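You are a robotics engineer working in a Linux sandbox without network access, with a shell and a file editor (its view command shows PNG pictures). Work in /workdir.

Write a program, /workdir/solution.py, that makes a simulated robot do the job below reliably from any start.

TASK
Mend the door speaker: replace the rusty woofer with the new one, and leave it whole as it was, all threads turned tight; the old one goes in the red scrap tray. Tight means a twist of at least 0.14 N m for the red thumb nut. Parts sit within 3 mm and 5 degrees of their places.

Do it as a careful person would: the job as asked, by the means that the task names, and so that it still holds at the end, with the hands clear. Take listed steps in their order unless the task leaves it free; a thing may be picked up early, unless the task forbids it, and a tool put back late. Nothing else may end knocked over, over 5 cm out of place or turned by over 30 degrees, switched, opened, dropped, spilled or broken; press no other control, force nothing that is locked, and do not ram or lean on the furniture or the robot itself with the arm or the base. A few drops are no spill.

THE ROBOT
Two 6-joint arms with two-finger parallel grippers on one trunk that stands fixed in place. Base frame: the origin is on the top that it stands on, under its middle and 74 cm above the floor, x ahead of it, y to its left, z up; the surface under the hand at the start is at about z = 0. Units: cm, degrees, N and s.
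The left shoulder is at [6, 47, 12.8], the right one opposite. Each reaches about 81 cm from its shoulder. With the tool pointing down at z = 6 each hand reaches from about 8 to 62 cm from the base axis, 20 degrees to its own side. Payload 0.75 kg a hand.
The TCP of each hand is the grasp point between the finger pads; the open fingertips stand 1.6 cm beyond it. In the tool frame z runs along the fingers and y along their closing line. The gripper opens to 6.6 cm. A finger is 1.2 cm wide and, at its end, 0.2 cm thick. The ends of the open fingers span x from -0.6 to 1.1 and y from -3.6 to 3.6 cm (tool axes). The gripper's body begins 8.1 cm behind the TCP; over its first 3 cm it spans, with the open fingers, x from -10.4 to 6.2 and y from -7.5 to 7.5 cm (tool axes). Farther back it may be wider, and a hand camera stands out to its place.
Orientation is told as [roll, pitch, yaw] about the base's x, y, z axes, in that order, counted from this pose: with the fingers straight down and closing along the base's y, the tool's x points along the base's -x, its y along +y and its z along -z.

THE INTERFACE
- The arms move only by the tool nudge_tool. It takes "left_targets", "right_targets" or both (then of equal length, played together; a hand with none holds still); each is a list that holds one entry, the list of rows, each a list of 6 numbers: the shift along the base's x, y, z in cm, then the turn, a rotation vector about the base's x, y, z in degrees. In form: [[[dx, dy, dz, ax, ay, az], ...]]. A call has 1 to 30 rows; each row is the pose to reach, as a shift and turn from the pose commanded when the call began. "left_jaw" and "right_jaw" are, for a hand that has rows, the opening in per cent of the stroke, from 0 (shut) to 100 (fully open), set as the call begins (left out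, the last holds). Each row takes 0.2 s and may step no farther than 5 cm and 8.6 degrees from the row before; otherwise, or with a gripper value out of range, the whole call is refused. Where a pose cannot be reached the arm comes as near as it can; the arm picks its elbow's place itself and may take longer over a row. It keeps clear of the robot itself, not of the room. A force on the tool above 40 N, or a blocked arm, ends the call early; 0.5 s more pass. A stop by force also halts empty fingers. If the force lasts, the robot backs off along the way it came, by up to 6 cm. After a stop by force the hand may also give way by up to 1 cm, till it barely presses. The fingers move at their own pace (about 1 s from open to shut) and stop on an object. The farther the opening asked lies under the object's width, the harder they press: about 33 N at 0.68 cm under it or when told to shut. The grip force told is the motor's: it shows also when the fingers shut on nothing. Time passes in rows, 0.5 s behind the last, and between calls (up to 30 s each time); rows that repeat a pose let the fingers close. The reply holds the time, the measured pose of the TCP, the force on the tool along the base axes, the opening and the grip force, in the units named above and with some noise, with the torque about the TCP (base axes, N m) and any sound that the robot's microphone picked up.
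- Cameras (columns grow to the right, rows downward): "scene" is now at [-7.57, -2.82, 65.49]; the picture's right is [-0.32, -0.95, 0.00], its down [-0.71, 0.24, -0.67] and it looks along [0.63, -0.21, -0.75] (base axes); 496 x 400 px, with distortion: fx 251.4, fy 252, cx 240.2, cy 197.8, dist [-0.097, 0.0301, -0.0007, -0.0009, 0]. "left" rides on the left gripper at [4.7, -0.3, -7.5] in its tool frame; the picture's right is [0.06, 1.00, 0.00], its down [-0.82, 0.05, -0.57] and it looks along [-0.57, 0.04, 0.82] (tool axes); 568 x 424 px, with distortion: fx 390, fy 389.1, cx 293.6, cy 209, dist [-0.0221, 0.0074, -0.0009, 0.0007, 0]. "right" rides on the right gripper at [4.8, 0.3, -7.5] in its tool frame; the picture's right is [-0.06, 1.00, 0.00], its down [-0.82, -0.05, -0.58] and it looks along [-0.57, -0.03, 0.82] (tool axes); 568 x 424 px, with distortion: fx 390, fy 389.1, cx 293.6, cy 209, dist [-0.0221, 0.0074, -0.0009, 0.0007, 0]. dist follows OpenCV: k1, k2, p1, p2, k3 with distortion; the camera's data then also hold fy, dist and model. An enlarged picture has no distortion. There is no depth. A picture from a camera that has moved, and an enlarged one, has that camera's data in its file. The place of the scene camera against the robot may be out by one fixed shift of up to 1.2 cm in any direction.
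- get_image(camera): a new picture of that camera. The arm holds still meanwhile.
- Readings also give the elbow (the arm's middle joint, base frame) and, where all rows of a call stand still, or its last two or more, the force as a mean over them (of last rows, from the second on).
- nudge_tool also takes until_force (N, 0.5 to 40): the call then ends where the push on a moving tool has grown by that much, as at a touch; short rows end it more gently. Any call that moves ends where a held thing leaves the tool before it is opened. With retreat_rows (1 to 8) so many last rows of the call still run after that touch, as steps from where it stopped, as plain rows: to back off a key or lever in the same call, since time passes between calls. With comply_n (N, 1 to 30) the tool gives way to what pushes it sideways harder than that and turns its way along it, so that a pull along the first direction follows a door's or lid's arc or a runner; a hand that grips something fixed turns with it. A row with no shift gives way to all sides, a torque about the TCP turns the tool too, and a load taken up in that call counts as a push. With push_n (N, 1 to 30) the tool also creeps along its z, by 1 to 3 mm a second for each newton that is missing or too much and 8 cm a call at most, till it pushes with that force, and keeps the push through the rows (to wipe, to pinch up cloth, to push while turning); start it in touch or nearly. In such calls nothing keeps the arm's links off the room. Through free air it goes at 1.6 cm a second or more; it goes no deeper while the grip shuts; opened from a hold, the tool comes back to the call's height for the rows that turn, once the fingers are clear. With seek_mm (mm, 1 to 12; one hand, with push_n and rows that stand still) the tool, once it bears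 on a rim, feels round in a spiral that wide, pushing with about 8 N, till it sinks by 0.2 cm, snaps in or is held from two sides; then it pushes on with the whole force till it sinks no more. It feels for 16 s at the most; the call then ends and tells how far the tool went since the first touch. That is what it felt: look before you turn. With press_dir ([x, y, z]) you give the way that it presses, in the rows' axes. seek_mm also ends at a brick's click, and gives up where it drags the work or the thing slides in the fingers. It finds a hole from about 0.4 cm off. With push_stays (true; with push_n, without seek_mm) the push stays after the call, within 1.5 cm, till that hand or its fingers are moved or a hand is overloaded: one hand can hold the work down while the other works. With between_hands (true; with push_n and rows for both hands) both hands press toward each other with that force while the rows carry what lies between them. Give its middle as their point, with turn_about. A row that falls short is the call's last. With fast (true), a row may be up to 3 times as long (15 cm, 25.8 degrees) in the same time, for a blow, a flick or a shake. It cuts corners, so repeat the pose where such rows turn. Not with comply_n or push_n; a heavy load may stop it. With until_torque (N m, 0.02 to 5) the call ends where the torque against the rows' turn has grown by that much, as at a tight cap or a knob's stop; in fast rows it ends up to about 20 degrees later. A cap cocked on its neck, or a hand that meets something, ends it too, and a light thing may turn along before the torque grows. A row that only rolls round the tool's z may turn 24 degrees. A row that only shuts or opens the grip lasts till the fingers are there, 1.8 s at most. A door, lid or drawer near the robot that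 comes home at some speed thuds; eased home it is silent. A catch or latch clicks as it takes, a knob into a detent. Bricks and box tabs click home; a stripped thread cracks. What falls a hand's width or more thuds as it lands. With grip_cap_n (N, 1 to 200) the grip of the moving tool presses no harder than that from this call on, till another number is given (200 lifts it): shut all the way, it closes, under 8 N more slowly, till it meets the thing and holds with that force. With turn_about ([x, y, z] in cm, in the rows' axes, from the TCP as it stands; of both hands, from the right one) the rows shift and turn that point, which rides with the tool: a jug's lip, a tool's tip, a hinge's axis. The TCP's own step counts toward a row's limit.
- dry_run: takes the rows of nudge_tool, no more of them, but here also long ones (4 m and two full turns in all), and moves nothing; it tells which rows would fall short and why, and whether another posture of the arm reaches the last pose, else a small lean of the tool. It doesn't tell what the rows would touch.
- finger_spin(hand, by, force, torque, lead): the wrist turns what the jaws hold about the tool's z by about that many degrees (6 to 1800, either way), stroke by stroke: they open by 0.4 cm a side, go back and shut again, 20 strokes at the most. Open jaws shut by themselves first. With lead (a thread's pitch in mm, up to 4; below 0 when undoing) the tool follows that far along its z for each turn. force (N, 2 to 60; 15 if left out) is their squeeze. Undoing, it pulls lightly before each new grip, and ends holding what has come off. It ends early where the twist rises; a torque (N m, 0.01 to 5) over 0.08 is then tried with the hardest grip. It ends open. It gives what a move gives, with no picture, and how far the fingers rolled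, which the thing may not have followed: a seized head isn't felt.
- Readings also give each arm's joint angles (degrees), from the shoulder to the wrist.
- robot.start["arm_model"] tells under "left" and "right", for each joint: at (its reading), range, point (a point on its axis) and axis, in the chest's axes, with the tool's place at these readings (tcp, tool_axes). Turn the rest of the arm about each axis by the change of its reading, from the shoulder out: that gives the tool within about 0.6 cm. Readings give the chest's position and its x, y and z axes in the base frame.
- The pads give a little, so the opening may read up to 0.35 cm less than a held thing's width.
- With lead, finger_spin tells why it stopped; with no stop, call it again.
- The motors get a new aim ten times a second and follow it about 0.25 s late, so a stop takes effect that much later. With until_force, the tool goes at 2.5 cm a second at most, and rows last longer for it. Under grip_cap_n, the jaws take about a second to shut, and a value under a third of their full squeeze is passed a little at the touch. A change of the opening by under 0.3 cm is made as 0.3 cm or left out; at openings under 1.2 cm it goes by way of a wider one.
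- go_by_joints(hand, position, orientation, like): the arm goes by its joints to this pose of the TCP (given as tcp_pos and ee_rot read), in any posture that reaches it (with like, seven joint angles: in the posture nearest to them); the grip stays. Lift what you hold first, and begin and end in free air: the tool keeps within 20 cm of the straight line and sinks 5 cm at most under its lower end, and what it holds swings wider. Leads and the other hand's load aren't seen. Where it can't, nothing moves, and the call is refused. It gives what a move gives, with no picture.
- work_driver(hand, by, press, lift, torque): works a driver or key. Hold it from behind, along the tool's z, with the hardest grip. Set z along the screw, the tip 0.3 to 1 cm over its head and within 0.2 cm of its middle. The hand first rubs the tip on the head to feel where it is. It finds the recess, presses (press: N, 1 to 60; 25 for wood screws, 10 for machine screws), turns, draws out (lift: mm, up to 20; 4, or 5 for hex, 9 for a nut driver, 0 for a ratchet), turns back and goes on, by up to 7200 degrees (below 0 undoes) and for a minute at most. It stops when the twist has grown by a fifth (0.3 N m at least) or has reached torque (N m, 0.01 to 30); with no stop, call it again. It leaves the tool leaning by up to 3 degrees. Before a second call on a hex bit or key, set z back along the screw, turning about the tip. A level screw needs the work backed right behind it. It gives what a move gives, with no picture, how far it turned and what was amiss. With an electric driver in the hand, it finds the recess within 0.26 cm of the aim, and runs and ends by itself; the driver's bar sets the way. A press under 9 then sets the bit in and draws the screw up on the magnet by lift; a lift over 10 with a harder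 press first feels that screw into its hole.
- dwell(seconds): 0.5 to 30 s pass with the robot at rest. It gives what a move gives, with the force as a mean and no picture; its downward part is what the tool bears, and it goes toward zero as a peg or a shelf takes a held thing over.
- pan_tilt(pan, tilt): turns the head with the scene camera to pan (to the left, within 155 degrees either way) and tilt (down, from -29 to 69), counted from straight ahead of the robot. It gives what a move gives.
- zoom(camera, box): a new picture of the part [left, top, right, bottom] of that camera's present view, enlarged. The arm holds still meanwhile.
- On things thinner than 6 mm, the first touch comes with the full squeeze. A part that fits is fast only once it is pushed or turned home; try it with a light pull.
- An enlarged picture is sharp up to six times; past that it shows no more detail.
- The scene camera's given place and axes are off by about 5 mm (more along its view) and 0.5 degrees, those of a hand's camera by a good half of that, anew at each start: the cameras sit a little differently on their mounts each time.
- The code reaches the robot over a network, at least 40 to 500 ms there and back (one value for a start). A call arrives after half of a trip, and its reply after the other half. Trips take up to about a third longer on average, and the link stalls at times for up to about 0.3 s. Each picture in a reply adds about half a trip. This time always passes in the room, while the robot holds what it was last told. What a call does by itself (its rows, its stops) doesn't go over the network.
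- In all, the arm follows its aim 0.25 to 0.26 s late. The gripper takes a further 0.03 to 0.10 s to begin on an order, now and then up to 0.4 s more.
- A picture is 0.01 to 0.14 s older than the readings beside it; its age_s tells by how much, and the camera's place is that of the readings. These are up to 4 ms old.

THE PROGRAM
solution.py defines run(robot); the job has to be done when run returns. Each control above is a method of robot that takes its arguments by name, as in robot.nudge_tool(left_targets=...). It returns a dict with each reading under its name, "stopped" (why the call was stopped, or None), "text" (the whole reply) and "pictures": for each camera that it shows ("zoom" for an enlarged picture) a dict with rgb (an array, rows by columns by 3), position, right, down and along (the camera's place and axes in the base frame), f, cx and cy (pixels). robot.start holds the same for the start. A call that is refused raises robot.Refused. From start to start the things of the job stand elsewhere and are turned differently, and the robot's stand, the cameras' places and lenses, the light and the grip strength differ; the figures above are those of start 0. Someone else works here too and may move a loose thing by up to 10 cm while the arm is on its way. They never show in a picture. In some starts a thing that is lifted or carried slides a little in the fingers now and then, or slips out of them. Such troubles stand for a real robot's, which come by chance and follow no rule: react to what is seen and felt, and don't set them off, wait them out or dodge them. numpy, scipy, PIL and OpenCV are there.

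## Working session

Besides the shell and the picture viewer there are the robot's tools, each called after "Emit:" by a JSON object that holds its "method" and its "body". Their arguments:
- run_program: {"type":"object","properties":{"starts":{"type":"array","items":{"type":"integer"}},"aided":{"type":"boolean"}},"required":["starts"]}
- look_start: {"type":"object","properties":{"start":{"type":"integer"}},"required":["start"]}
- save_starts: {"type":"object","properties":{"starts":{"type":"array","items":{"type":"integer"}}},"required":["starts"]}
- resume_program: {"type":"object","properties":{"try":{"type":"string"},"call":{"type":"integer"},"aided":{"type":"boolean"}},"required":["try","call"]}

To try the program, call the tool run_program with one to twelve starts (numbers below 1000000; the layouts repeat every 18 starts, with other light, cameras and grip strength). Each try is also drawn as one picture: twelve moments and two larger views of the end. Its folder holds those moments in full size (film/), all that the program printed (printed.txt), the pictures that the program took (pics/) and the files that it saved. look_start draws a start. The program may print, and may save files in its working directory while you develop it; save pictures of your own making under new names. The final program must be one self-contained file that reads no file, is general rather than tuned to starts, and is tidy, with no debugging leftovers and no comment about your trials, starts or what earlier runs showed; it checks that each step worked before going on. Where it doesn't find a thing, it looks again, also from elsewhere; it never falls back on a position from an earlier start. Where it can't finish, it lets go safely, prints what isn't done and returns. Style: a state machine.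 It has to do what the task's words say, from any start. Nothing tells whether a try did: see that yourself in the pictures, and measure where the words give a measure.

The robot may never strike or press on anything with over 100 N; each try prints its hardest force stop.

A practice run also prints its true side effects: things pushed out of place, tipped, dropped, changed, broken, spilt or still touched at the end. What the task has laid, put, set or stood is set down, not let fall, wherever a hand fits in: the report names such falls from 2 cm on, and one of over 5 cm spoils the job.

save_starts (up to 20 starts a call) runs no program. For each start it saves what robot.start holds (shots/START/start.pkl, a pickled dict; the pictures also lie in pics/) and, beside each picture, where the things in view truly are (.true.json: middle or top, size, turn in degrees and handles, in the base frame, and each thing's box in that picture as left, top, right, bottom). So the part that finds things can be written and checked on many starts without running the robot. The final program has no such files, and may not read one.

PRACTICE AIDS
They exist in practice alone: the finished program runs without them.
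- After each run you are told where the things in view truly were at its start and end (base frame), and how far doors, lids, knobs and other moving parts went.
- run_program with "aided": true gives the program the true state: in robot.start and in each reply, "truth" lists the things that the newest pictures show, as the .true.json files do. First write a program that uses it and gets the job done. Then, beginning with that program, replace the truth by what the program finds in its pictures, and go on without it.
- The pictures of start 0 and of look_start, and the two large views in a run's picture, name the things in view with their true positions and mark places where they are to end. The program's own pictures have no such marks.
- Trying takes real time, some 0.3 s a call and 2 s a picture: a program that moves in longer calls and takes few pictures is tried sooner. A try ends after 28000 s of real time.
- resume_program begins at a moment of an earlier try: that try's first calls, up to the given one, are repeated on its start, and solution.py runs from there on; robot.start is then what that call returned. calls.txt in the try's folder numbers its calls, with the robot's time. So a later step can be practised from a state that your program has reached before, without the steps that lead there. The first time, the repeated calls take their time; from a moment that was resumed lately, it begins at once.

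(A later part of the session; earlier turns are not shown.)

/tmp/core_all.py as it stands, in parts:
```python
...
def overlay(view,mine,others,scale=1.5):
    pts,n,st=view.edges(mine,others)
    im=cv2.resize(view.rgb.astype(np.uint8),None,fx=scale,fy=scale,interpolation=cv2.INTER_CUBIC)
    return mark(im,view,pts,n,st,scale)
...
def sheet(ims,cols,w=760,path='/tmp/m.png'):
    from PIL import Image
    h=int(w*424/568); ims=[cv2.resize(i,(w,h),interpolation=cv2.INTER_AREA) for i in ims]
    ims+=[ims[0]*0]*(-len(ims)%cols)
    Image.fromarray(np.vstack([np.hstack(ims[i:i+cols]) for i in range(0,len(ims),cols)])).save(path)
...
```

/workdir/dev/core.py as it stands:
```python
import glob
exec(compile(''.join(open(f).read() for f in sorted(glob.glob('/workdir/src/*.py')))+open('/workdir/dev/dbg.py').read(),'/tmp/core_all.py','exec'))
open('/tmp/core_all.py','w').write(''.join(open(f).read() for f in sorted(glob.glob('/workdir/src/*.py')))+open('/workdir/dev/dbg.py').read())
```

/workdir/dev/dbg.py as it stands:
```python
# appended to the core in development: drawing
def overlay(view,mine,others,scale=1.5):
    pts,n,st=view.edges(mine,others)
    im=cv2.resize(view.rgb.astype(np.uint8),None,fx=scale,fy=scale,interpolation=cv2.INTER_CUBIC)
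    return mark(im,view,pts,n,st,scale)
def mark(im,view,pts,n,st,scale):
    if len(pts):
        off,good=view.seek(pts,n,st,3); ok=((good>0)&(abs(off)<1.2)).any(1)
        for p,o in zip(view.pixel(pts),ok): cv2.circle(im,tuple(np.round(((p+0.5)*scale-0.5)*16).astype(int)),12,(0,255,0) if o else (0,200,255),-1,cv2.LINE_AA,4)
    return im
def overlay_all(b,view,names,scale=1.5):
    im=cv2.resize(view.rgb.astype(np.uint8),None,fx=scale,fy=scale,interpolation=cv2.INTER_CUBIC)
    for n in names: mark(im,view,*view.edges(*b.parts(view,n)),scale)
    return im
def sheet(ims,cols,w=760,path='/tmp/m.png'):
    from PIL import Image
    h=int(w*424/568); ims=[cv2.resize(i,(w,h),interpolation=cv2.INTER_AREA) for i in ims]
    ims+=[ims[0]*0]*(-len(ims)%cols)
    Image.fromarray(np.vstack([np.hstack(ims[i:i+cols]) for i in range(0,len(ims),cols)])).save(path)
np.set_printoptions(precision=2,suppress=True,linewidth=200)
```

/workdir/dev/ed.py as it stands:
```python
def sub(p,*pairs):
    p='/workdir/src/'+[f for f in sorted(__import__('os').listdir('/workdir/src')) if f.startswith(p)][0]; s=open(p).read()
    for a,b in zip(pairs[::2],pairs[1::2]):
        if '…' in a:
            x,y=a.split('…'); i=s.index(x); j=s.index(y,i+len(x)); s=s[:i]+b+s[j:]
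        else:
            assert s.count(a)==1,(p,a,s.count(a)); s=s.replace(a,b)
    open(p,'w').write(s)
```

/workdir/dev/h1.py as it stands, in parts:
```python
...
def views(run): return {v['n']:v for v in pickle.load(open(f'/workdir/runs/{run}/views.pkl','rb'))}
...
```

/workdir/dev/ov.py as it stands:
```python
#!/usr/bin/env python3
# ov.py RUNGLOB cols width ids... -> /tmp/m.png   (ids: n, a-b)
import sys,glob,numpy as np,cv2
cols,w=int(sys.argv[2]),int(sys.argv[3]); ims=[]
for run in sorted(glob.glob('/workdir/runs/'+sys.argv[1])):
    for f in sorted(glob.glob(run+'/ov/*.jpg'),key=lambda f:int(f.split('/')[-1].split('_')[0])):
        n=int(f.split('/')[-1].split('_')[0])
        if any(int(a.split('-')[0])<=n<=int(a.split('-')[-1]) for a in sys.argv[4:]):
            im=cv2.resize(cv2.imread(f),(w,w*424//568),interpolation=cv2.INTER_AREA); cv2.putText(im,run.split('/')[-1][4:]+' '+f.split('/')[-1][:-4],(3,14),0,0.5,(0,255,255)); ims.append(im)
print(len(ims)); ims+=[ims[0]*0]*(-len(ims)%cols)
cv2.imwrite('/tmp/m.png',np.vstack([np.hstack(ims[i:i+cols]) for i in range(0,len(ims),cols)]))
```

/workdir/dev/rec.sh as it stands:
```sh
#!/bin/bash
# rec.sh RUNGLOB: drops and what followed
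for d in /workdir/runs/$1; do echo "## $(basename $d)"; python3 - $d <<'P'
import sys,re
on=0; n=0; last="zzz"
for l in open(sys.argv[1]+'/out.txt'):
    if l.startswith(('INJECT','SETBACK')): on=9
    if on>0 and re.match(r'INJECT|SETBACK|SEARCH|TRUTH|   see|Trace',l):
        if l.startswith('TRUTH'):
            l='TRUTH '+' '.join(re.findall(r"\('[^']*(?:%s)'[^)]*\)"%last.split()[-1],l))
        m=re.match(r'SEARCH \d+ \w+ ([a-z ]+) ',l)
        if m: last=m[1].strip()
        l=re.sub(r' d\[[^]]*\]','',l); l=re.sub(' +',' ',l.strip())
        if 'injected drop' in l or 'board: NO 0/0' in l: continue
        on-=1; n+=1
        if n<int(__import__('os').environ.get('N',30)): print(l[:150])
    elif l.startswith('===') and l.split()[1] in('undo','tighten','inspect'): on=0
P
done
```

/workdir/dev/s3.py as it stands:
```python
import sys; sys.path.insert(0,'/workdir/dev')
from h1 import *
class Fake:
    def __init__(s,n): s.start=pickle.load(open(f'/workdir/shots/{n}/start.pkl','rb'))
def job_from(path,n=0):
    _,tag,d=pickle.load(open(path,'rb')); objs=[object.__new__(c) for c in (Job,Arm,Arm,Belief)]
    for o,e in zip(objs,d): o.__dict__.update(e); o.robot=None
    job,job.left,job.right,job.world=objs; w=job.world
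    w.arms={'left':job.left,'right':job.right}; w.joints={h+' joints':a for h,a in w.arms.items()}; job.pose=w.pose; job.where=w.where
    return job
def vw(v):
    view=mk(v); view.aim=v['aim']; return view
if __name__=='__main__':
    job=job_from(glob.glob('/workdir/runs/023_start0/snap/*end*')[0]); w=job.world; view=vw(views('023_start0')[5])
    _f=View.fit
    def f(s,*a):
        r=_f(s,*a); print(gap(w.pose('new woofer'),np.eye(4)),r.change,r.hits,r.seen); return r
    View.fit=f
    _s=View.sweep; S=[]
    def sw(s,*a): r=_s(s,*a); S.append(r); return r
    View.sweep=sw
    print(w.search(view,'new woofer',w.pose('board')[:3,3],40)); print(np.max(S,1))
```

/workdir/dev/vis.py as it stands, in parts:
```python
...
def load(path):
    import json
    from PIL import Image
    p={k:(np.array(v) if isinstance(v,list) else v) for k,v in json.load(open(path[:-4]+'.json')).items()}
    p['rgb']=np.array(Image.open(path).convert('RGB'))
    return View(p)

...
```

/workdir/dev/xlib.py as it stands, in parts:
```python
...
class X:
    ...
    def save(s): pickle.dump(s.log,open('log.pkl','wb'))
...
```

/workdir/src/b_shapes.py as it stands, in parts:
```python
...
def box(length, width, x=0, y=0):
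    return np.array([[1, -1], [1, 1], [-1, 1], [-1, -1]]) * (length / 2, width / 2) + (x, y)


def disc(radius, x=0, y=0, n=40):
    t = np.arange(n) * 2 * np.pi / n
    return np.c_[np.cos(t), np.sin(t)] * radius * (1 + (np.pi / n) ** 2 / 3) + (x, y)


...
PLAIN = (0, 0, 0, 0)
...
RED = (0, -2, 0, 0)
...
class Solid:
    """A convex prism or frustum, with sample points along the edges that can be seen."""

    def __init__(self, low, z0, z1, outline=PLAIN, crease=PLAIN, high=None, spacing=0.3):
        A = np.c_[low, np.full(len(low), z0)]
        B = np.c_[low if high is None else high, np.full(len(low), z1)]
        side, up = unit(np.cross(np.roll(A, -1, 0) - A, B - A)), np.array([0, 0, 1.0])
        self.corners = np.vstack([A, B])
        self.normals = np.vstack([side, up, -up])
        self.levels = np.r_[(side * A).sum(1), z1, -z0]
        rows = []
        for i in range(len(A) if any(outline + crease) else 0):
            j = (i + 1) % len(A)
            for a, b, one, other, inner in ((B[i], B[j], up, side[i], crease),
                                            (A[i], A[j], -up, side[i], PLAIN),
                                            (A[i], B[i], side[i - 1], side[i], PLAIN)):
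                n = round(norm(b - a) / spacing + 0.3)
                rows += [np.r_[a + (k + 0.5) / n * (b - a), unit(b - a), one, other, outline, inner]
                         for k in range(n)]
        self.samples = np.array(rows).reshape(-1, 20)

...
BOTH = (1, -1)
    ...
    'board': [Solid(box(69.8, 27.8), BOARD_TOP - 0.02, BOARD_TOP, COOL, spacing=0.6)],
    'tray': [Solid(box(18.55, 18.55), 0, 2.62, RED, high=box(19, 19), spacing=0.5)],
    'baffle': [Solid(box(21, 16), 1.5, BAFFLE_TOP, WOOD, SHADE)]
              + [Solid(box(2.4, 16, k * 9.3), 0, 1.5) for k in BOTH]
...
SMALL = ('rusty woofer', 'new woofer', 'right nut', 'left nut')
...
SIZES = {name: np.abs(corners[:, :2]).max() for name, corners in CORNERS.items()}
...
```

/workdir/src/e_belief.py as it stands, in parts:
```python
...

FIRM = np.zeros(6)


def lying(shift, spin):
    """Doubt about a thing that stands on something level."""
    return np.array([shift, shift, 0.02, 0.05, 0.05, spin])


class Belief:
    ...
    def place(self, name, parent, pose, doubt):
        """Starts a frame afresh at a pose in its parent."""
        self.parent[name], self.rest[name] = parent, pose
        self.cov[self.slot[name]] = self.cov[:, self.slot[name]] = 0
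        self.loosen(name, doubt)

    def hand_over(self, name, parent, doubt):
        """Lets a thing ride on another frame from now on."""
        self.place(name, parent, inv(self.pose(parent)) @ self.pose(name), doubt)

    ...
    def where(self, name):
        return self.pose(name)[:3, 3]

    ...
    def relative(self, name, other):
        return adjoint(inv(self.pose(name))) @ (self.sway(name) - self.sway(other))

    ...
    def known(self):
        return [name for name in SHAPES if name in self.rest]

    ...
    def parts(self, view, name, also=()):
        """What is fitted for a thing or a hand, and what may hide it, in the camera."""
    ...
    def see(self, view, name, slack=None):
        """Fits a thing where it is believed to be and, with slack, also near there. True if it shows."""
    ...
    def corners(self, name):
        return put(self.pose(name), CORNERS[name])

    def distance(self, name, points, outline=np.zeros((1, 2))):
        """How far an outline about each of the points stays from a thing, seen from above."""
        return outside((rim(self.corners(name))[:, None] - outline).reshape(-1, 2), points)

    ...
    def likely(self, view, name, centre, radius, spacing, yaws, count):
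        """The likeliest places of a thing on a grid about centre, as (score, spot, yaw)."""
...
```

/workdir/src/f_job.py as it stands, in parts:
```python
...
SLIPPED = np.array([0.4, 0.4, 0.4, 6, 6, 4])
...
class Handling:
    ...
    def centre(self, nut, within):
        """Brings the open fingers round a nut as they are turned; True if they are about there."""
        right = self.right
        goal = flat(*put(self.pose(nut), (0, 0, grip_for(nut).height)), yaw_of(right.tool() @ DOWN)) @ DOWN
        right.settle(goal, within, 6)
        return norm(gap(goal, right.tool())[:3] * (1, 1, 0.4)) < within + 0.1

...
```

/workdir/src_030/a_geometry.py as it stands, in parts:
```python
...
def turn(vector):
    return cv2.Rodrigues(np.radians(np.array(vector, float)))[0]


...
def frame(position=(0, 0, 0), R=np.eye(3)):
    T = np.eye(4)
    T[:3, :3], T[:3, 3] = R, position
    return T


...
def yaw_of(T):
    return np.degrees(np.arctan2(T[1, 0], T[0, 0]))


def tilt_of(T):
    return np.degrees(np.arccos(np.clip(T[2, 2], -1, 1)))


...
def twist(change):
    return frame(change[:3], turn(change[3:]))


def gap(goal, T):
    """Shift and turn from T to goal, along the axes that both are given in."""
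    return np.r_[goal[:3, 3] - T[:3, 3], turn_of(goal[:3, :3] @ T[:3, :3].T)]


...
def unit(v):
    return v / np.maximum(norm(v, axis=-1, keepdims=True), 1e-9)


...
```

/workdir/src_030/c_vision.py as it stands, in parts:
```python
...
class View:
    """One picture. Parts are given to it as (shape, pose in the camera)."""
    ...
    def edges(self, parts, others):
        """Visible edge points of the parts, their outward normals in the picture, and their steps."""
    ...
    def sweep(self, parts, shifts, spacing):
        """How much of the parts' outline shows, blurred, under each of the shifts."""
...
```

View /tmp/m.png

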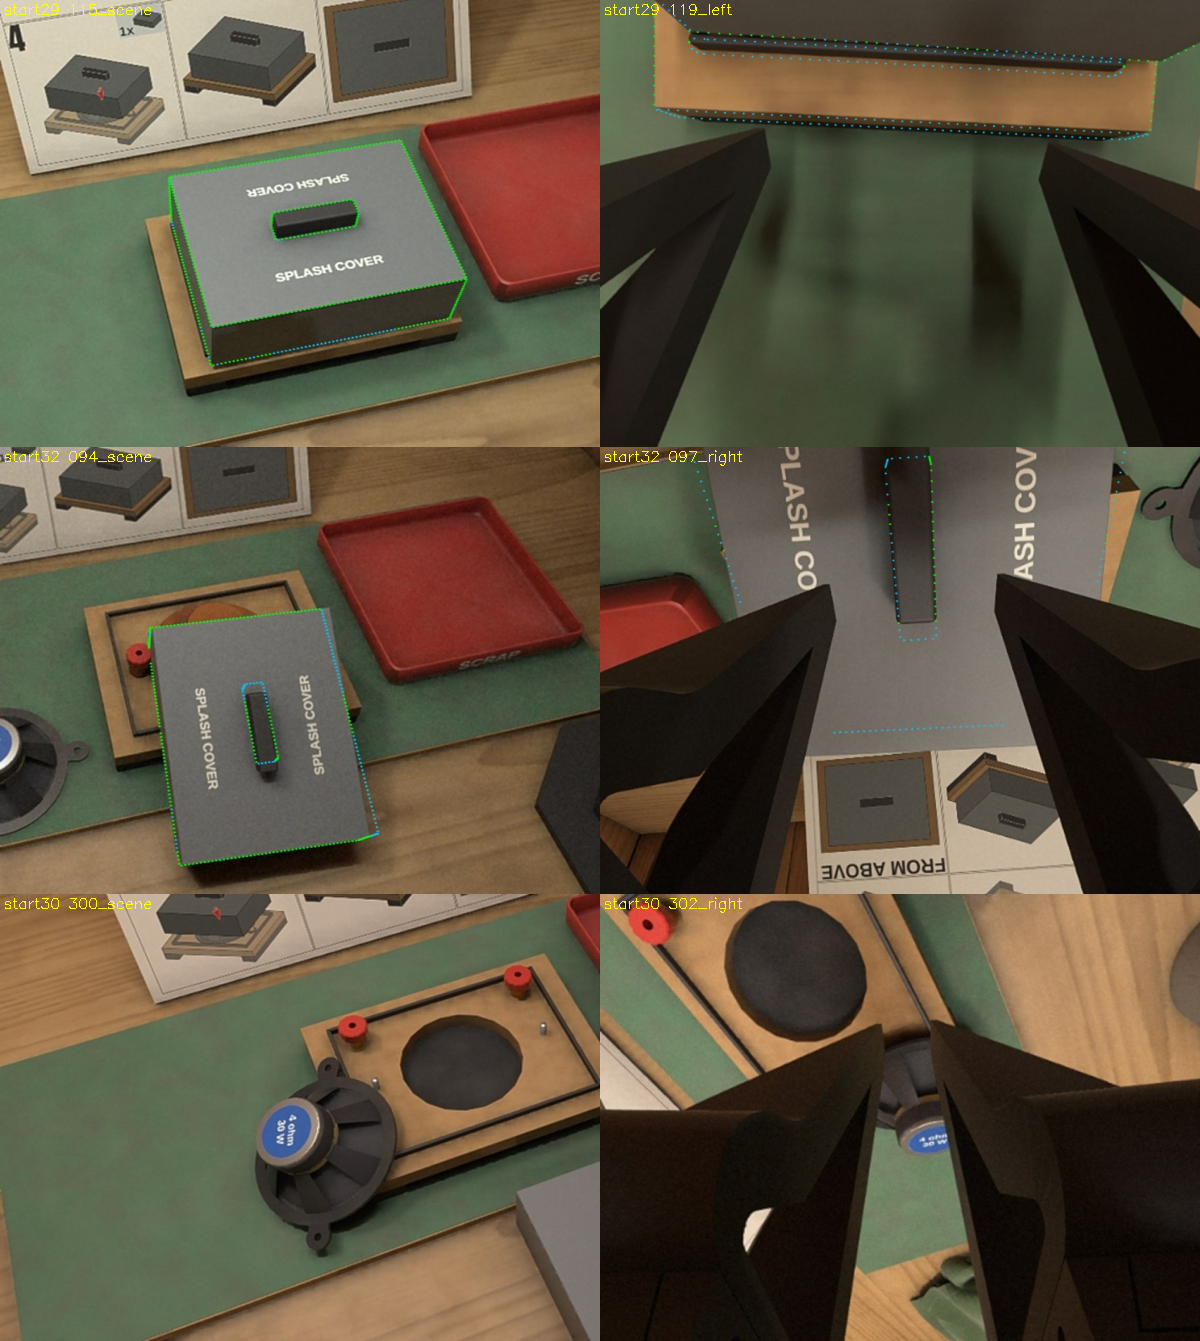

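```bash
cd /workdir && N=14 dev/rec.sh '031_start33'; N=22 dev/rec.sh '031_start36' | tail -13; N=40 dev/rec.sh '031_start37' | tail -29; for s in 28 36 38; do grep -B6 "the held thing left" runs/031_start$s/out.txt | grep nudge | cut -c1-150; echo; done; grep -h "blocked" runs/031_start3[06]/out.txt | grep nudge | cut -c1-170 | head -3
```

```text
## 031_start33
INJECT fetch new woofer at [34.72 6.13 2.53] call 51
see 60 scene new woofer: ok 300/312 -> [ 34.54 6.12 1.4 -0.46 -0.45 -147.17]
SEARCH 60 scene new woofer True [ 34.54 6.12 1.4 -0.46 -0.45 -147.17]
TRUTH ('new woofer', [34.9, 6.2, 3.6], -147.0, 0)
see 63 left new woofer: ok 254/273 -> [ 34.67 6.15 1.17 -0.19 -0.29 -147.14]
see 63 left board: ok 53/53 -> [ 30.73 -14.71 -0.01 0.02 0. -89.7 ]
see 65 left new woofer: ok 216/250 216/250 -> [ 34.69 6.14 1.18 -0.17 -0.34 -147.11]
see 65 left board: ok 40/40 -> [ 30.73 -14.71 -0.01 0.02 0. -89.69]
see 71 left new woofer: ok 177/198 176/198 -> left hand [ 0.05 0.01 4.39 -0.15 0.25 90. ]
see 71 left board: ok 29/29 -> [ 30.73 -14.71 -0.01 0.02 0. -89.69]
INJECT scrap rusty woofer at [ 31.7 -31.1 8.18] call 272
see 280 scene rusty woofer: ok 88/94 -> [ 32.63 -35.48 2.31 6.93 2.45 -42.24]
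SEARCH 280 scene rusty woofer True [ 32.63 -35.48 2.31 6.93 2.45 -42.24]
see 71 left new woofer: ok 174/184 -> left hand [ -0.02 0.01 4.38 0.14 -0.35 -89.89]
see 71 left board: NO 0/7 0/7 -> [ 35.32 -15.38 -0.01 0.03 0. -90.14]
INJECT scrap rusty woofer at [ 35.16 -25.69 8.21] call 281
see 289 scene rusty woofer: ok 104/137 -> [ 37.4 -35.38 2.21 8.33 2.23 -45.51]
SEARCH 289 scene rusty woofer True [ 37.4 -35.38 2.21 8.33 2.23 -45.51]
TRUTH ('new woofer', [15.2, 0.0, 2.4], 90.0, 0) ('rusty woofer', [37.0, -34.5, 5.5], -76.0, 12)
see 294 right rusty woofer: ok 30/130 103/174 -> [ 38.11 -34.96 3.16 11.02 2.88 -36.7 ]
see 298 right rusty woofer: ok 19/157 90/155 -> [ 38.65 -35.2 3.12 11.08 2.94 -36.58]
see 306 right rusty woofer: NO 84/191 88/190 -> right hand [ 0.03 -0.07 4.54 0.03 -0.18 90.08]
see 308 scene rusty woofer: ok 124/188 -> right hand [ 0.1 -0.16 4.46 0.7 0.63 89.99]
SETBACK scrap Trouble('stopped in row 5 (right hand): the held thing left the tool; the commanded pose is now the measured one') call 310
SEARCH 317 scene rusty woofer False
SEARCH 319 right rusty woofer False
TRUTH ('new woofer', [23.6, 5.1, 3.6], 90.0, 0) ('rusty woofer', [29.8, -35.3, 5.4], -99.0, 11)
see 284 right rusty woofer: ok 89/114 90/106 -> [ 29.99 -35.13 2.94 8.97 -2.57 30.37]
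see 287 right rusty woofer: ok 97/129 97/132 -> [ 29.99 -35.08 2.95 9.26 -2.74 30.39]
see 296 right rusty woofer: NO 107/199 108/198 -> right hand [ 0.06 -0. 4.45 0.2 0.1 -89.93]
INJECT seat new woofer at [23.83 4.23 7.12] call 327
see 336 scene new woofer: ok 301/321 -> [23.6 4.26 1.42 -0.04 0.57 95.55]
SEARCH 336 scene new woofer True [23.6 4.26 1.42 -0.04 0.57 95.55]
TRUTH ('new woofer', [23.7, 4.4, 3.6], 95.0, 0) ('rusty woofer', [32.8, -39.1, 4.0], -100.0, 0)
see 342 right new woofer: ok 258/277 -> [23.72 4.27 1.29 -0.07 0.29 95.63]
see 342 right board: ok 40/40 -> [ 31.02 -14.74 -0.02 0.02 0. -89.72]
see 344 right new woofer: ok 213/248 210/248 -> [23.72 4.29 1.29 -0.06 0.25 95.63]
see 344 right board: ok 38/39 -> [ 31.02 -14.73 -0.02 0.02 0.01 -89.73]
see 352 right new woofer: ok 189/210 -> right hand [ 0.02 0.01 4.42 0.26 -0.25 -90.33]
see 352 right board: ok 27/32 26/32 -> [ 31.02 -14.73 -0.02 0.02 0. -89.72]
SETBACK start_nut Lost('the right nut is not where it was') call 380
SEARCH 387 scene right nut False
see 389 right right nut: ok 59/86 -> [ 33.94 -20.65 3.59 1.66 2.7 -104.31]
SEARCH 389 right right nut True [ 33.94 -20.65 3.59 1.66 2.7 -104.31]
TRUTH ('ed thumb nut', [33.8, -20.0, 5.3], 41.0, 71)
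see 397 right right nut: NO 24/85 27/85 -> [ 33.94 -20.65 3.59 1.66 2.7 -104.31]
see 397 right baffle: ok 420/446 -> [ 28.96 -14.95 1.19 -0.12 0.09 -89.77]
SETBACK start_nut Lost('the right nut is not where it was') call 397
SEARCH 404 scene right nut False
see 406 right right nut: ok 63/97 -> [ 33.36 -21.21 4.76 7.67 2.35 -104.19]
SEARCH 406 right right nut True [ 33.36 -21.21 4.76 7.67 2.35 -104.19]
TRUTH ('ed thumb nut', [33.8, -20.0, 5.3], 41.0, 71)
see 414 right right nut: NO 30/84 25/84 -> [ 33.36 -21.21 4.76 7.67 2.35 -104.19]
see 414 right baffle: ok 394/439 395/439 -> [ 28.95 -14.95 1.18 -0.13 0.09 -89.76]
SETBACK start_nut Lost('the right nut is not where it was') call 414
 42 t64.1 nudge_ l {'rows': 2, 'to': [0.09, 0.11, -0.26, 0.12, -0.45, -0.46]} p [39.22, 12.1, 5.71] [-0.8, -0.6, -11.6] F [2.6, -1.6, 3.3] Tz 0.05 w 6
 43 t65.1 nudge_ l {'rows': 2, 'to': [0.01, -0.06, 0.03, -0.18, 0.03, -0.18]} p [39.2, 12.1, 5.68] [-0.8, -0.6, -11.9] F [-0.9, 1.1, 2.4] Tz 0.02 w 6.
 44 t67.0 nudge_ l {'rows': 2, 'to': [0.0, 0.0, 0.0, 0.0, 0.0, 0.0], 'left_jaw': 0.0} p [39.15, 12.03, 5.76] [-1.1, -0.7, -11.9] F [2.3, -3.6, 8.9] Tz
 45 t69.2 nudge_ l {'rows': 5, 'to': [0.35, -0.34, 4.25, -2.39, -2.34, 0.13]} p [39.32, 11.89, 7.97] [-1.6, -1.3, -11.8] F [-0.4, 0.3, 0.2] Tz -0.02 w

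 302 t477.1 nudge_ r {'rows': 7, 'to': [0.57, 0.08, 3.92, 0.5, -2.56, -0.32]} p [39.24, -35.67, 9.38] [1.9, -9.4, 61.3] F [1.7, 0.4, -11.6] Tz -0.06 w
 309 t479.4 nudge_ r {'rows': 2, 'to': [-0.03, -0.02, 0.86, 0.03, -0.02, -0.07]} p [39.35, -35.66, 10.22] [1.9, -9.3, 61.3] F [1.8, 2.1, -10.7] Tz -0.
 310 t481.3 nudge_ r {'rows': 5, 'to': [-1.47, -3.83, -0.3, -10.38, -0.06, -0.08]} p [38.32, -39.28, 10.84] [-4.2, -1.5, 61.6] F [1.7, -0.8, 2.3] Tz 0

 89 t182.9 nudge_ l {'rows': 29, 'to': [-6.05, 40.28, 14.37, 24.74, -27.6, -86.65]} p [27.21, 41.81, 28.71] [-1.5, -1.1, 0.7] F [1.3, -0.7, -5.2] Tz -
 92 t186.1 nudge_ r {'rows': 5, 'to': [-0.13, -0.19, 4.4, 0.05, -0.06, -0.64]} p [33.63, -13.17, 17.99] [1.2, -1.9, -91.7] F [1.0, -0.2, -0.8] Tz -0.0

 356 t799.3 nudge_ r {'rows': 18, 'to': [-19.25, 2.03, -5.26, 0.22, -0.9, 68.18]} p [12.53, -39.68, 24.86] [3.3, -1.5, 50.7] F [-0.2, -1.8, 0.2] Tz -0.02 w 1.2 0.0 stoppe
 415 t965.1 nudge_ r {'rows': 18, 'to': [-19.13, 1.93, -5.3, -0.29, -1.23, 67.63]} p [12.66, -39.69, 24.79] [2.9, -1.2, 49.6] F [4.4, -6.1, -0.6] Tz 0.02 w 1.2 0.0 stoppe
 474 t1131.9 nudge_ r {'rows': 18, 'to': [-19.11, 2.08, -5.26, -0.02, -0.98, 67.75]} p [12.6, -39.5, 24.97] [3.4, -1.2, 49.6] F [4.3, -6.0, 0.8] Tz 0.0 w 1.2 0.1 stopped 
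```

```bash
cd /workdir && grep -A14 "INJECT scrap" runs/031_start33/out.txt | grep -c . ; grep -E "see (28[0-9]|29[0-9]) .*rusty" runs/031_start33/out.txt | sed 's/ d\[[^]]*\]//g' | cut -c1-120 | head -5; python3 dev/ov.py 031_start33 2 600 280 283 284 && cp /tmp/m.png /tmp/m1.png; python3 dev/ov.py 031_start36 2 600 306 317 && cp /tmp/m.png /tmp/m2.png; python3 dev/ov.py 031_start37 2 600 387 397 && cp /tmp/m.png /tmp/m3.png; python3 -c "
from PIL import Image; import numpy as np
Image.fromarray(np.vstack([np.array(Image.open(f'/tmp/m{i}.png').convert('RGB'))[:448] for i in (1,2,3)])).save('/tmp/m.png')"
```

```text
15
   see 280 scene rusty woofer: ok 88/94 ->  [ 32.63 -35.48   2.31   6.93   2.45 -42.24]
   see 285 right rusty woofer: NO 91/171 94/163 ->  [ 32.63 -35.48   2.31   6.93   2.45 -42.24]
   see 291 scene rusty woofer: ok 86/93 ->  [ 32.7  -35.54   2.21   7.03   2.04 -37.77]
   see 296 right rusty woofer: NO 88/174 96/164 ->  [ 32.7  -35.54   2.21   7.03   2.04 -37.77]
2
2
2
```

View /tmp/m.png

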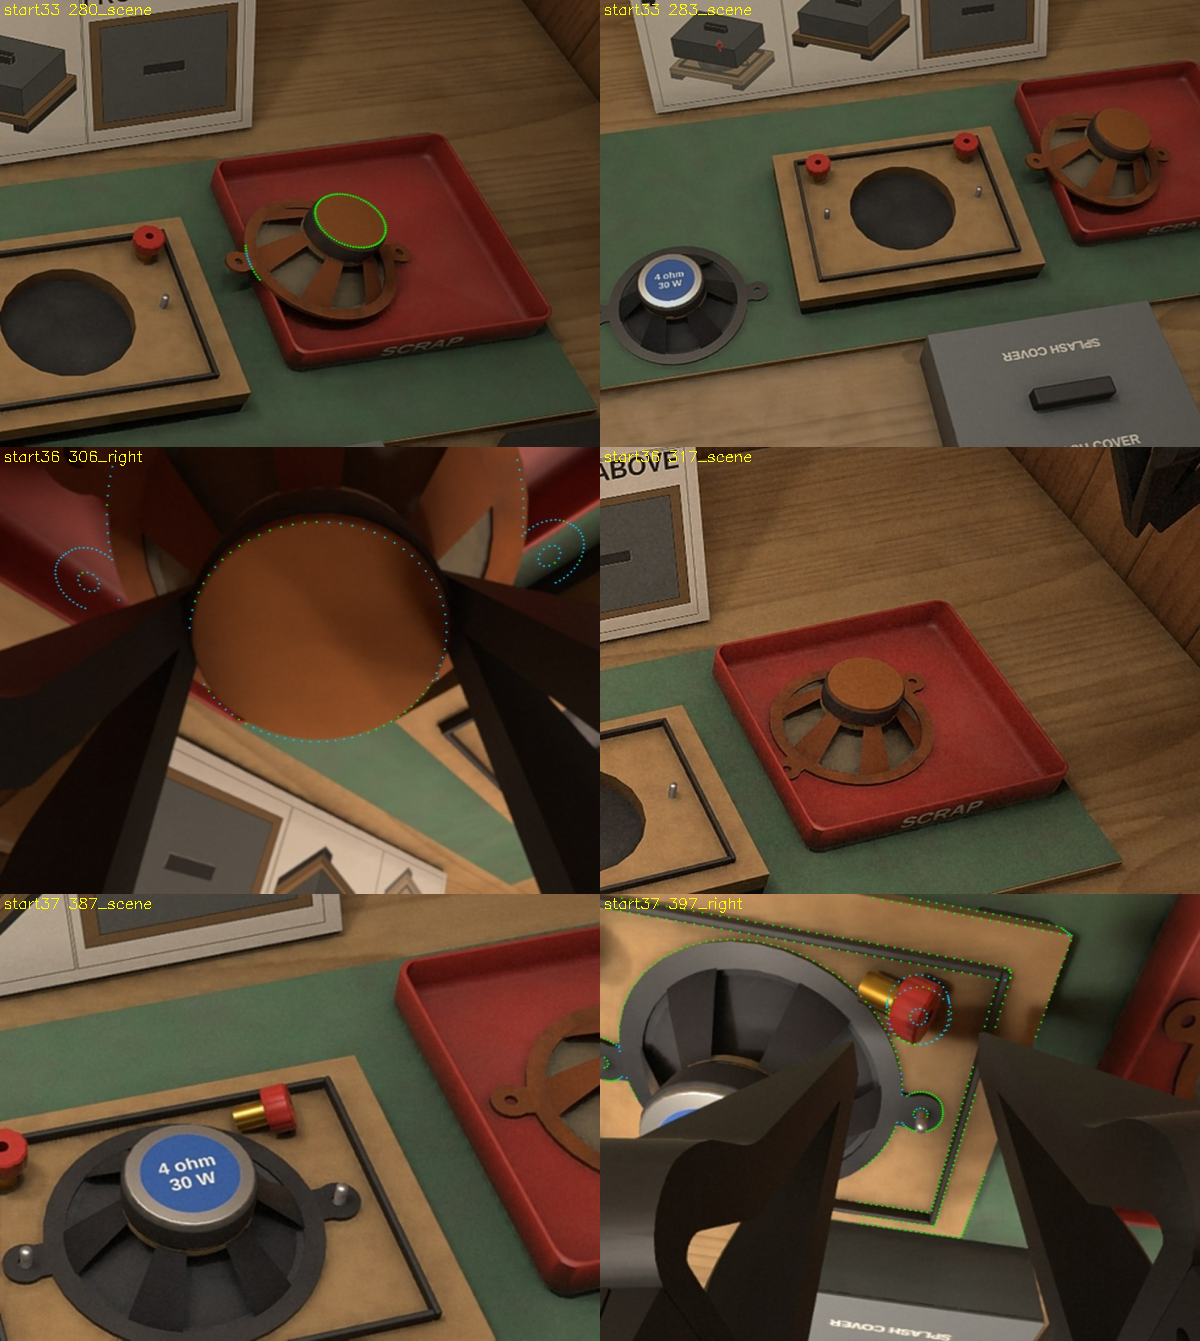

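```bash
cd /workdir && for d in runs/029* runs/030* runs/031*; do echo -n "$(grep -o 'heard: [a-z, ]*' $d/out.txt | sed 's/heard: //; s/ *$//' | tr '\n' ' '); "; done; echo; python3 - <<'EOF'
import pickle,glob,numpy as np
for d in sorted(glob.glob('/workdir/runs/031*')):
    L=pickle.load(open(d+'/log.pkl','rb'))
    q=np.array([[r['right_joint angles'][1],r['left_joint angles'][1],r['right_elbow'][0],r['left_elbow'][0]] for n,name,k,r in L if 'right_joint angles' in r])
    print(d[-7:],q[0],q.min(0),[ (r['right_joint angles'],r['right_elbow']) for n,name,k,r in L if 'blocked' in str(r.get('stopped'))][:1])
EOF
```

```text
pop snap ; pop snap ; pop snap ; pop snap ; pop snap ; pop snap ; pop snap ; pop snap ; pop snap ; pop snap ; pop snap ; pop snap ; pop snap ; pop snap ; pop snap ; pop snap ; pop snap ; pop snap ; pop snap ; pop snap ; pop snap ; pop snap ; pop snap ; pop snap ; pop snap ; pop ; pop ; pop snap ; pop ; pop ; pop snap ; pop snap ; pop ; pop ; pop snap ; pop snap ; 
start28 [ -6.2  -25.6    8.2   -1.41] [-26.5  -28.4   -1.91  -2.7 ] []
start29 [-15.  -25.7   4.1  -1.4] [-26.   -26.5   -1.61  -1.8 ] []
start30 [ -8.6  -25.4    7.41  -1.29] [-50.6  -29.    -8.59  -2.61] [([41.1, -50.6, 0.0, 124.5, 3.7, 105.3, -8.8], [-8.59, -59.72, 36.5])]
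start31 [ -0.8  -26.    10.59  -1.6 ] [-26.4  -30.4   -1.79  -3.72] []
start32 [-13.9  -25.9    4.69  -1.5 ] [-26.7  -27.    -2.    -1.99] []
start33 [-15.6  -25.5    3.89  -1.29] [-26.3  -27.7   -1.82  -2.39] []
start34 [  2.5  -25.5   13.1   -1.31] [-26.4  -27.7   -1.8   -2.51] []
start35 [-14.4  -25.8    4.59  -1.52] [-26.   -28.    -1.53  -2.6 ] []
start36 [ -5.6  -24.7    9.    -0.92] [-67.   -27.9  -15.61  -2.51] [([49.2, -48.0, 0.0, 124.6, -2.0, 100.9, -16.5], [-6.0, -60.9, 37.3])]
start37 [-17.   -24.8    3.    -0.99] [-41.5  -27.    -8.19  -2.11] []
start38 [-13.8  -26.     4.91  -1.61] [-26.   -26.5   -1.59  -1.8 ] []
start39 [ -9.1 -26.    7.   -1.6] [-26.4  -27.7   -1.79  -2.41] []
```

```bash
cd /workdir && cat > /tmp/e5.py <<'EOF'
import sys; sys.path.insert(0,'/workdir/dev')
from ed import sub
sub('b',
"outline=PLAIN, crease=PLAIN, high=None, spacing=0.3):","outline=PLAIN, crease=PLAIN, high=None, spacing=0.3, hollow=False):",
"self.levels = np.r_[(side * A).sum(1), z1, -z0]","self.levels = np.r_[(side * A).sum(1), z0 if hollow else z1, -z0]",
"    'tray': [Solid(box(18.55, 18.55), 0, 2.62, RED, high=box(19, 19), spacing=0.5)],\n",
"""    'tray': [Solid(box(18.55, 18.55), 0, 2.62, RED, high=box(19, 19), spacing=0.5, hollow=True)]
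            + [Solid(box(18.5, 0.4, 0, k * 9.05), 0, 2.6) for k in BOTH]
            + [Solid(box(0.4, 18.5, k * 9.05), 0, 2.6) for k in BOTH],
""")
sub('e',
"FIRM = np.zeros(6)\n","""FIRM = np.zeros(6)
LEVEL = [np.eye(3)]
ASKEW = LEVEL + [turn((*tilt, 0)) for tilt in (*disc(13, n=6), *disc(27, n=12))]
""",
"    def likely(self, view, name, centre…        self.parent[name], self.rest[name], self.cov = before",
'''    def likely(self, view, name, centre, radius, spacing, yaws, tilt, count):
        """The likeliest poses of a thing with this tilt on a grid about centre, as (score, pose)."""
        line = np.arange(-radius, radius + 0.01, spacing)
        spots = np.array([(x, y, 0) for x in line for y in line if np.hypot(x, y) <= radius]) + (*centre[:2], 0)
        downhill = tilt[:, 2] * (1, 1, 0)
        floor = self.floor(spots + 0.85 * SIZES[name] * unit(downhill), name)
        spots[:, 2] = floor + 0.85 * SIZES[name] * norm(downhill)
        odds = np.where(floor > 0.5, 1, 0.8)
        for other in self.known() if name in SMALL else ():
            if other != name and other in (*SMALL, 'cover') and self.where(other)[2] < 8:
                odds[self.distance(other, spots) < -0.3] = 0
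        middle = spots.mean(0)
        shifts = (spots - middle) @ (self.pose(view.camera) @ view.aim)[:3, :3]
        scores, best = np.zeros((len(yaws), len(spots))), []
        for i, yaw in enumerate(yaws):
            self.place(name, None, frame(middle, tilt @ turn((0, 0, yaw))), FIRM)
            scores[i] = view.sweep(self.parts(view, name)[0], shifts, spacing) * odds
        for _ in range(count):
            i, j = np.unravel_index(scores.argmax(), scores.shape)
            best.append((scores[i, j], frame(spots[j], tilt @ turn((0, 0, yaws[i])))))
            scores[:, norm(spots - spots[j], axis=1) < 3 * spacing] = 0
        return best

    def search(self, view, name, centre, radius, tilts=LEVEL):
        """Looks for a thing within radius of centre, standing on anything with any of the tilts. True if found."""
        before = self.parent.get(name), self.rest.get(name), self.cov.copy()
        size, level = SIZES[name], tilts is LEVEL
        spacing = np.clip(min(size / 7, radius / 8), 0.4, 2.5)
        yaws = np.linspace(-90, 90, int(np.pi * size / spacing), endpoint=False) if size > 2 else np.zeros(1)
        yaws += yaw_of(self.pose(name)) if name in self.rest else -90
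        places = [self.likely(view, name, pose[:3, 3], 1.25 * spacing, spacing / 2.5, yaws, tilt, 1)[0] for tilt in tilts
                  for _, pose in self.likely(view, name, centre, radius, spacing, yaws, tilt, 12 if level else 2)]
        doubt, found = lying(spacing, 90 / len(yaws) if size > 2 else 0), []
        if not level:
            doubt[2:5] = 1.2, 6, 6
        for _, pose in sorted(places, key=lambda place: -place[0])[:3 if level else 8]:
            self.place(name, None, pose, doubt)
            H, (mine, others) = self.relative(name, view.camera), self.parts(view, name)
            fit = view.fit(mine, others, H @ self.cov @ H.T)
            shows = fit.share >= self.ENOUGH and fit.hits > 0.3 * len(view.edges(mine, [])[0])
            found.append((fit.hits * fit.share * shows, pose @ twist(fit.change)))
        score, pose = max(found, key=lambda pair: pair[0])
        self.place(name, None, pose, doubt)
        if score and self.see(view, name):
            return True
''')
EOF
python3 /tmp/e5.py; cat dev/core.py | head -20; cat > dev/s5.py <<'EOF'
# offline test of the search after drops: s5.py RUNGLOB
import sys,re,time; sys.path.insert(0,'/workdir/dev')
from s3 import *
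def cases(g):
    for d in sorted(glob.glob('/workdir/runs/'+g)):
        seen=set(); armed=False
        for l in open(d+'/out.txt'):
            if 'injected drop' in l or l.startswith('SETBACK') and 'left the tool' in l: armed=True
            if l.startswith('=== recover') and armed: sn=int(l.split()[3])
            m=re.match(r'SEARCH (\d+) scene ([a-z ]+) ',l)
            if m and armed: armed=False; yield d,sn,int(m[1]),m[2].strip()
def load(d,sn,n,name):
    job=job_from(f'{d}/snap/{sn:03d}_recover.pkl'); w=job.world; v=views(d.split('/')[-1])[n]
    if w.parent[name]: w.hand_over(name,None,SLIPPED)
    for h,a in w.arms.items(): a.q,a.read,a.width=v['arms'][h]; a.elbow=a.shoulder+(-8,0,30)
    return job,w,v,vw(v)
if __name__=='__main__':
  ims=[]
  for d,sn,n,name in cases(sys.argv[1]):
    job,w,v,view=load(d,sn,n,name); t0=time.time()
    ok=w.search(view,name,w.where(name),12,ASKEW); T=w.pose(name); c=w.corners(name); c=(c.max(0)+c.min(0))/2
    V=views(d.split('/')[-1]); tr=[a for k in sorted(V) if k>=n for a in V[k]['truth'] or [] if a['name'].endswith(name)][:1]
    H=w.relative(name,view.camera); f=view.fit(*w.parts(view,name),H@w.cov@H.T)
    print(d[-7:],n,name,ok,f'{f.hits}/{f.seen}',c.round(1),round(yaw_of(T)),round(tilt_of(T)),'|',[(a['centre'],a['yaw'],a['tilt']) for a in tr],round(time.time()-t0),flush=True)
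    if tr and (tr[0]['tilt']>2 or not ok): ims.append(overlay(view,*w.parts(view,name),1))
  sheet(ims,3,480)
EOF
python3 dev/s5.py '031*'
```

```text
import glob
exec(compile(''.join(open(f).read() for f in sorted(glob.glob('/workdir/src/*.py')))+open('/workdir/dev/dbg.py').read(),'/tmp/core_all.py','exec'))
open('/tmp/core_all.py','w').write(''.join(open(f).read() for f in sorted(glob.glob('/workdir/src/*.py')))+open('/workdir/dev/dbg.py').read())
start28 51 new woofer True 291/302 [39.4 12.5  3.7] -99 1 | [([39.4, 12.3, 3.6], 81.0, 0)] 6
start28 71 new woofer True 261/321 [24.1 12.6  3.8] -94 1 | [([24.1, 12.5, 3.6], 86.0, 0)] 6
start28 332 new woofer False 32/324 [21.7 -4.6 11.8] 152 1 | [([19.4, -5.2, 4.6], 155.0, 19)] 6
start28 600 cover True 382/426 [ 31.7 -15.3   8.7] -89 3 | [([31.4, -15.7, 8.7], -90.0, 4)] 5
start29 54 new woofer True 294/307 [34.7 10.3  3.7] -63 0 | [([35.4, 10.4, 3.6], -63.0, 0)] 6
start29 115 cover True 382/426 [ 32.4 -15.6   8.5] -90 3 | [([33.0, -15.6, 8.7], -90.0, 3)] 5
start30 300 new woofer True 234/301 [25.  -3.1  5.3] 158 25 | [([25.4, -1.9, 5.8], 159.0, 25)] 6
start31 57 new woofer False 104/305 [15.1  2.3  6.9] -90 2 | [([15.4, 2.6, 2.4], -90.0, 0)] 6
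start31 259 rusty woofer True 200/214 [ 35.2 -13.4   6.3] -92 20 | [([34.3, -12.6, 7.2], -92.0, 20)] 6
start31 318 new woofer False 111/305 [33.6 -9.9 10.4] -90 0 | [([32.7, -10.0, 8.0], -90.0, 13)] 6
start32 94 cover True 306/318 [ 19.2 -15.5   7.2] -6 30 | [([18.9, -15.2, 7.9], -6.0, 30)] 5
start33 60 new woofer True 300/312 [34.5  6.1  3.8] -147 0 | [([34.9, 6.2, 3.6], -147.0, 0)] 6
start33 280 rusty woofer True 197/280 [ 32.3 -35.1   4.8] -72 9 | [([31.9, -35.1, 5.4], -88.0, 11)] 6
start34 291 new woofer False 42/322 [17.7 -2.6 10.2] 119 0 | [([17.4, -2.6, 3.1], 118.0, 7)] 5
start34 599 cover True 407/426 [ 15.2 -19.8   4.5] -96 4 | [([15.2, -19.8, 4.4], -96.0, 5)] 4
start35 73 new woofer True 308/321 [23.3  6.   3.9] -90 0 | [([23.6, 5.7, 3.6], 89.0, 0)] 5
start35 507 cover True 407/426 [  9.1 -21.7   3.7] 92 0 | [([8.8, -21.9, 3.8], 91.0, 0)] 4
start36 58 new woofer True 302/315 [30.8 11.   3.8] 13 1 | [([31.3, 11.7, 3.6], 13.0, 0)] 5
start36 289 rusty woofer True 194/245 [ 36.8 -34.9   5. ] -32 10 | [([37.0, -34.5, 5.5], -76.0, 12)] 6
start36 317 rusty woofer True 237/255 [ 37.8 -37.8   4.3] -66 1 | [([38.5, -37.3, 4.0], -66.0, 0)] 6
start37 263 rusty woofer True 174/249 [ 30.3 -35.1   5.3] -36 10 | [([30.1, -35.2, 5.4], -97.0, 11)] 6
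start37 336 new woofer True 305/321 [23.6  4.3  3.9] 96 1 | [([23.7, 4.4, 3.6], 95.0, 0)] 6
start38 58 new woofer False 36/321 [17.   5.5  8.8] -91 1 | [([17.5, 5.6, 3.1], 88.0, 7)] 6
start38 98 cover True 364/379 [ 31.8 -14.2   8.4] -90 3 | [([32.6, -14.1, 8.7], -90.0, 3)] 5
start38 119 cover True 372/379 [ 31.6 -14.2   8.4] -89 3 | [([32.3, -14.1, 8.7], -89.0, 3)] 5
start38 305 rusty woofer True 222/302 [ 33.1 -15.6   7.9] -91 0 | [([33.6, -15.6, 8.1], -90.0, 0)] 6
start39 96 cover True 390/426 [ 32.5 -15.8   8.8] -90 3 | [([31.6, -15.7, 8.7], -90.0, 4)] 5
start39 316 new woofer True 275/288 [ 34.7 -14.9   6.8] -90 0 | [([33.7, -14.9, 6.7], -90.0, 0)] 6
start39 544 cover True 376/379 [ 34.6 -14.8   8.3] -90 0 | [([33.6, -14.9, 8.2], -90.0, 0)] 5
```

```bash
cd /workdir && cat > /tmp/t.py <<'EOF'
import sys; sys.path.insert(0,'/workdir/dev')
from s5 import *
_f=View.fit; W=[None]
def f(s,*a):
    r=_f(s,*a); T=W[0].pose('new woofer'); print('  ',gap(T,np.eye(4)),'->',gap(T@twist(r.change),np.eye(4)),r.hits,r.seen); return r
View.fit=f
for d,sn,n,name in cases('031*'):
    if (d[-2:],n) in (('31',57),('38',58),('31',318)):
        job,w,v,view=load(d,sn,n,name); W[0]=w; print(d,n,w.where(name)); w.search(view,name,w.where(name),12,ASKEW)
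EOF
python3 /tmp/t.py
```

```text
/workdir/runs/031_start31 57 [15.08  2.28  4.6 ]
   [ 23.41  -6.01   7.36  10.78  27.79 -76.  ] -> [ 23.7   -6.27   6.98   9.66  25.69 -71.59] 76 267
   [ 23.41  -6.9    7.36  -4.56  29.46 -76.  ] -> [ 23.41  -6.76   7.5   -2.74  26.15 -76.53] 83 279
   [  23.63   -5.79    7.36  -29.18  -14.2  -109.41] -> [  23.82   -5.96    7.1   -31.82  -16.89 -106.43] 61 259
   [  23.41   -6.9     7.36  -31.34    4.59 -101.07] -> [  23.34   -6.86    7.67  -26.86    2.68 -100.08] 82 282
   [ 22.97  -7.34   7.36 -22.79  20.97 -92.73] -> [ 23.25  -7.19   7.83 -18.18  12.59 -91.81] 85 283
   [ 24.52  -6.23   5.92  -3.54  15.21 -85.7 ] -> [ 24.54  -6.41   5.66  -4.32  17.01 -84.27] 61 251
   [ 25.4   -5.79   4.25  23.23  18.68 -76.  ] -> [ 25.48  -6.24   3.91  11.14  25.91 -71.99] 71 204
   [ 22.52   1.3    4.25 -27.79  10.78 -76.  ] -> [ 22.54   0.92   4.36 -33.59  11.16 -74.14] 57 282
/workdir/runs/031_start31 318 [33.6  -9.92  8.03]
   [ 27.09 -14.22   7.36   8.18  26.62 -25.32] -> [ 26.49 -13.94   7.43   8.03  31.11 -26.4 ] 77 248
   [  35.51  -18.66    4.25   -2.6    34.17 -125.68] -> [  35.75  -18.8     4.32   -5.     33.96 -124.24] 71 275
   [  27.09  -13.78    7.36  -36.98    8.4  -150.45] -> [  27.02  -13.63    7.69  -35.69    9.04 -148.58] 92 297
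   [  26.65  -13.78    7.36  -35.64   -8.17 -142.22] -> [  26.69  -13.45    6.93  -38.6    -0.51 -142.58] 70 247
   [  35.07  -18.66    4.25   29.2    14.1  -109.07] -> [  35.44  -18.92    3.94   26.23   14.   -110.73] 66 248
   [  40.83  -10.9     4.25  -24.76   19.7  -100.73] -> [ 40.59 -11.18   4.28 -42.2   32.46 -96.83] 75 156
   [ 28.64 -14.67   5.92   3.19  14.04 -34.22] -> [ 28.73 -14.71   4.92   4.9   19.35 -34.05] 71 230
   [  36.17  -19.1     4.25  -24.9    26.78 -142.22] -> [  35.98  -18.83    4.67  -18.7    22.   -141.62] 76 274
/workdir/runs/031_start38 58 [17.04  5.49  6.45]
   [  16.29    6.29    2.81   -8.81   14.8  -120.75] -> [  16.57    6.41    2.01  -10.5     9.3  -118.76] 114 309
   [ 16.73   5.62   0.     0.     0.   -87.2 ] -> [ 17.08   5.7   -0.85   0.55  -1.1  -92.14] 147 321
   [ 16.51   4.29   2.81 -12.99   7.28 -61.16] -> [ 16.53   4.39   2.44  -5.61   9.58 -62.05] 95 310
   [ 22.71  -2.58   4.25 -18.92  23.11 -77.  ] -> [ 22.66  -2.92   4.01 -23.57  25.43 -72.9 ] 59 270
   [  16.29    6.29    2.81  -17.68   -1.56 -129.25] -> [  16.25    6.33    2.07  -15.76   -2.72 -128.33] 103 308
   [  15.62    6.51    4.25  -17.1    28.74 -118.71] -> [  15.7     6.29    3.76  -16.66   27.34 -117.75] 72 297
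   [ 21.16  -3.68   4.25 -26.64  12.41 -68.62] -> [ 21.75  -3.73   4.8  -31.1   27.7  -71.79] 59 286
   [  16.29    6.29    4.25  -31.22   14.54 -127.01] -> [  15.74    6.31    3.56  -17.43    2.32 -126.07] 95 304
```

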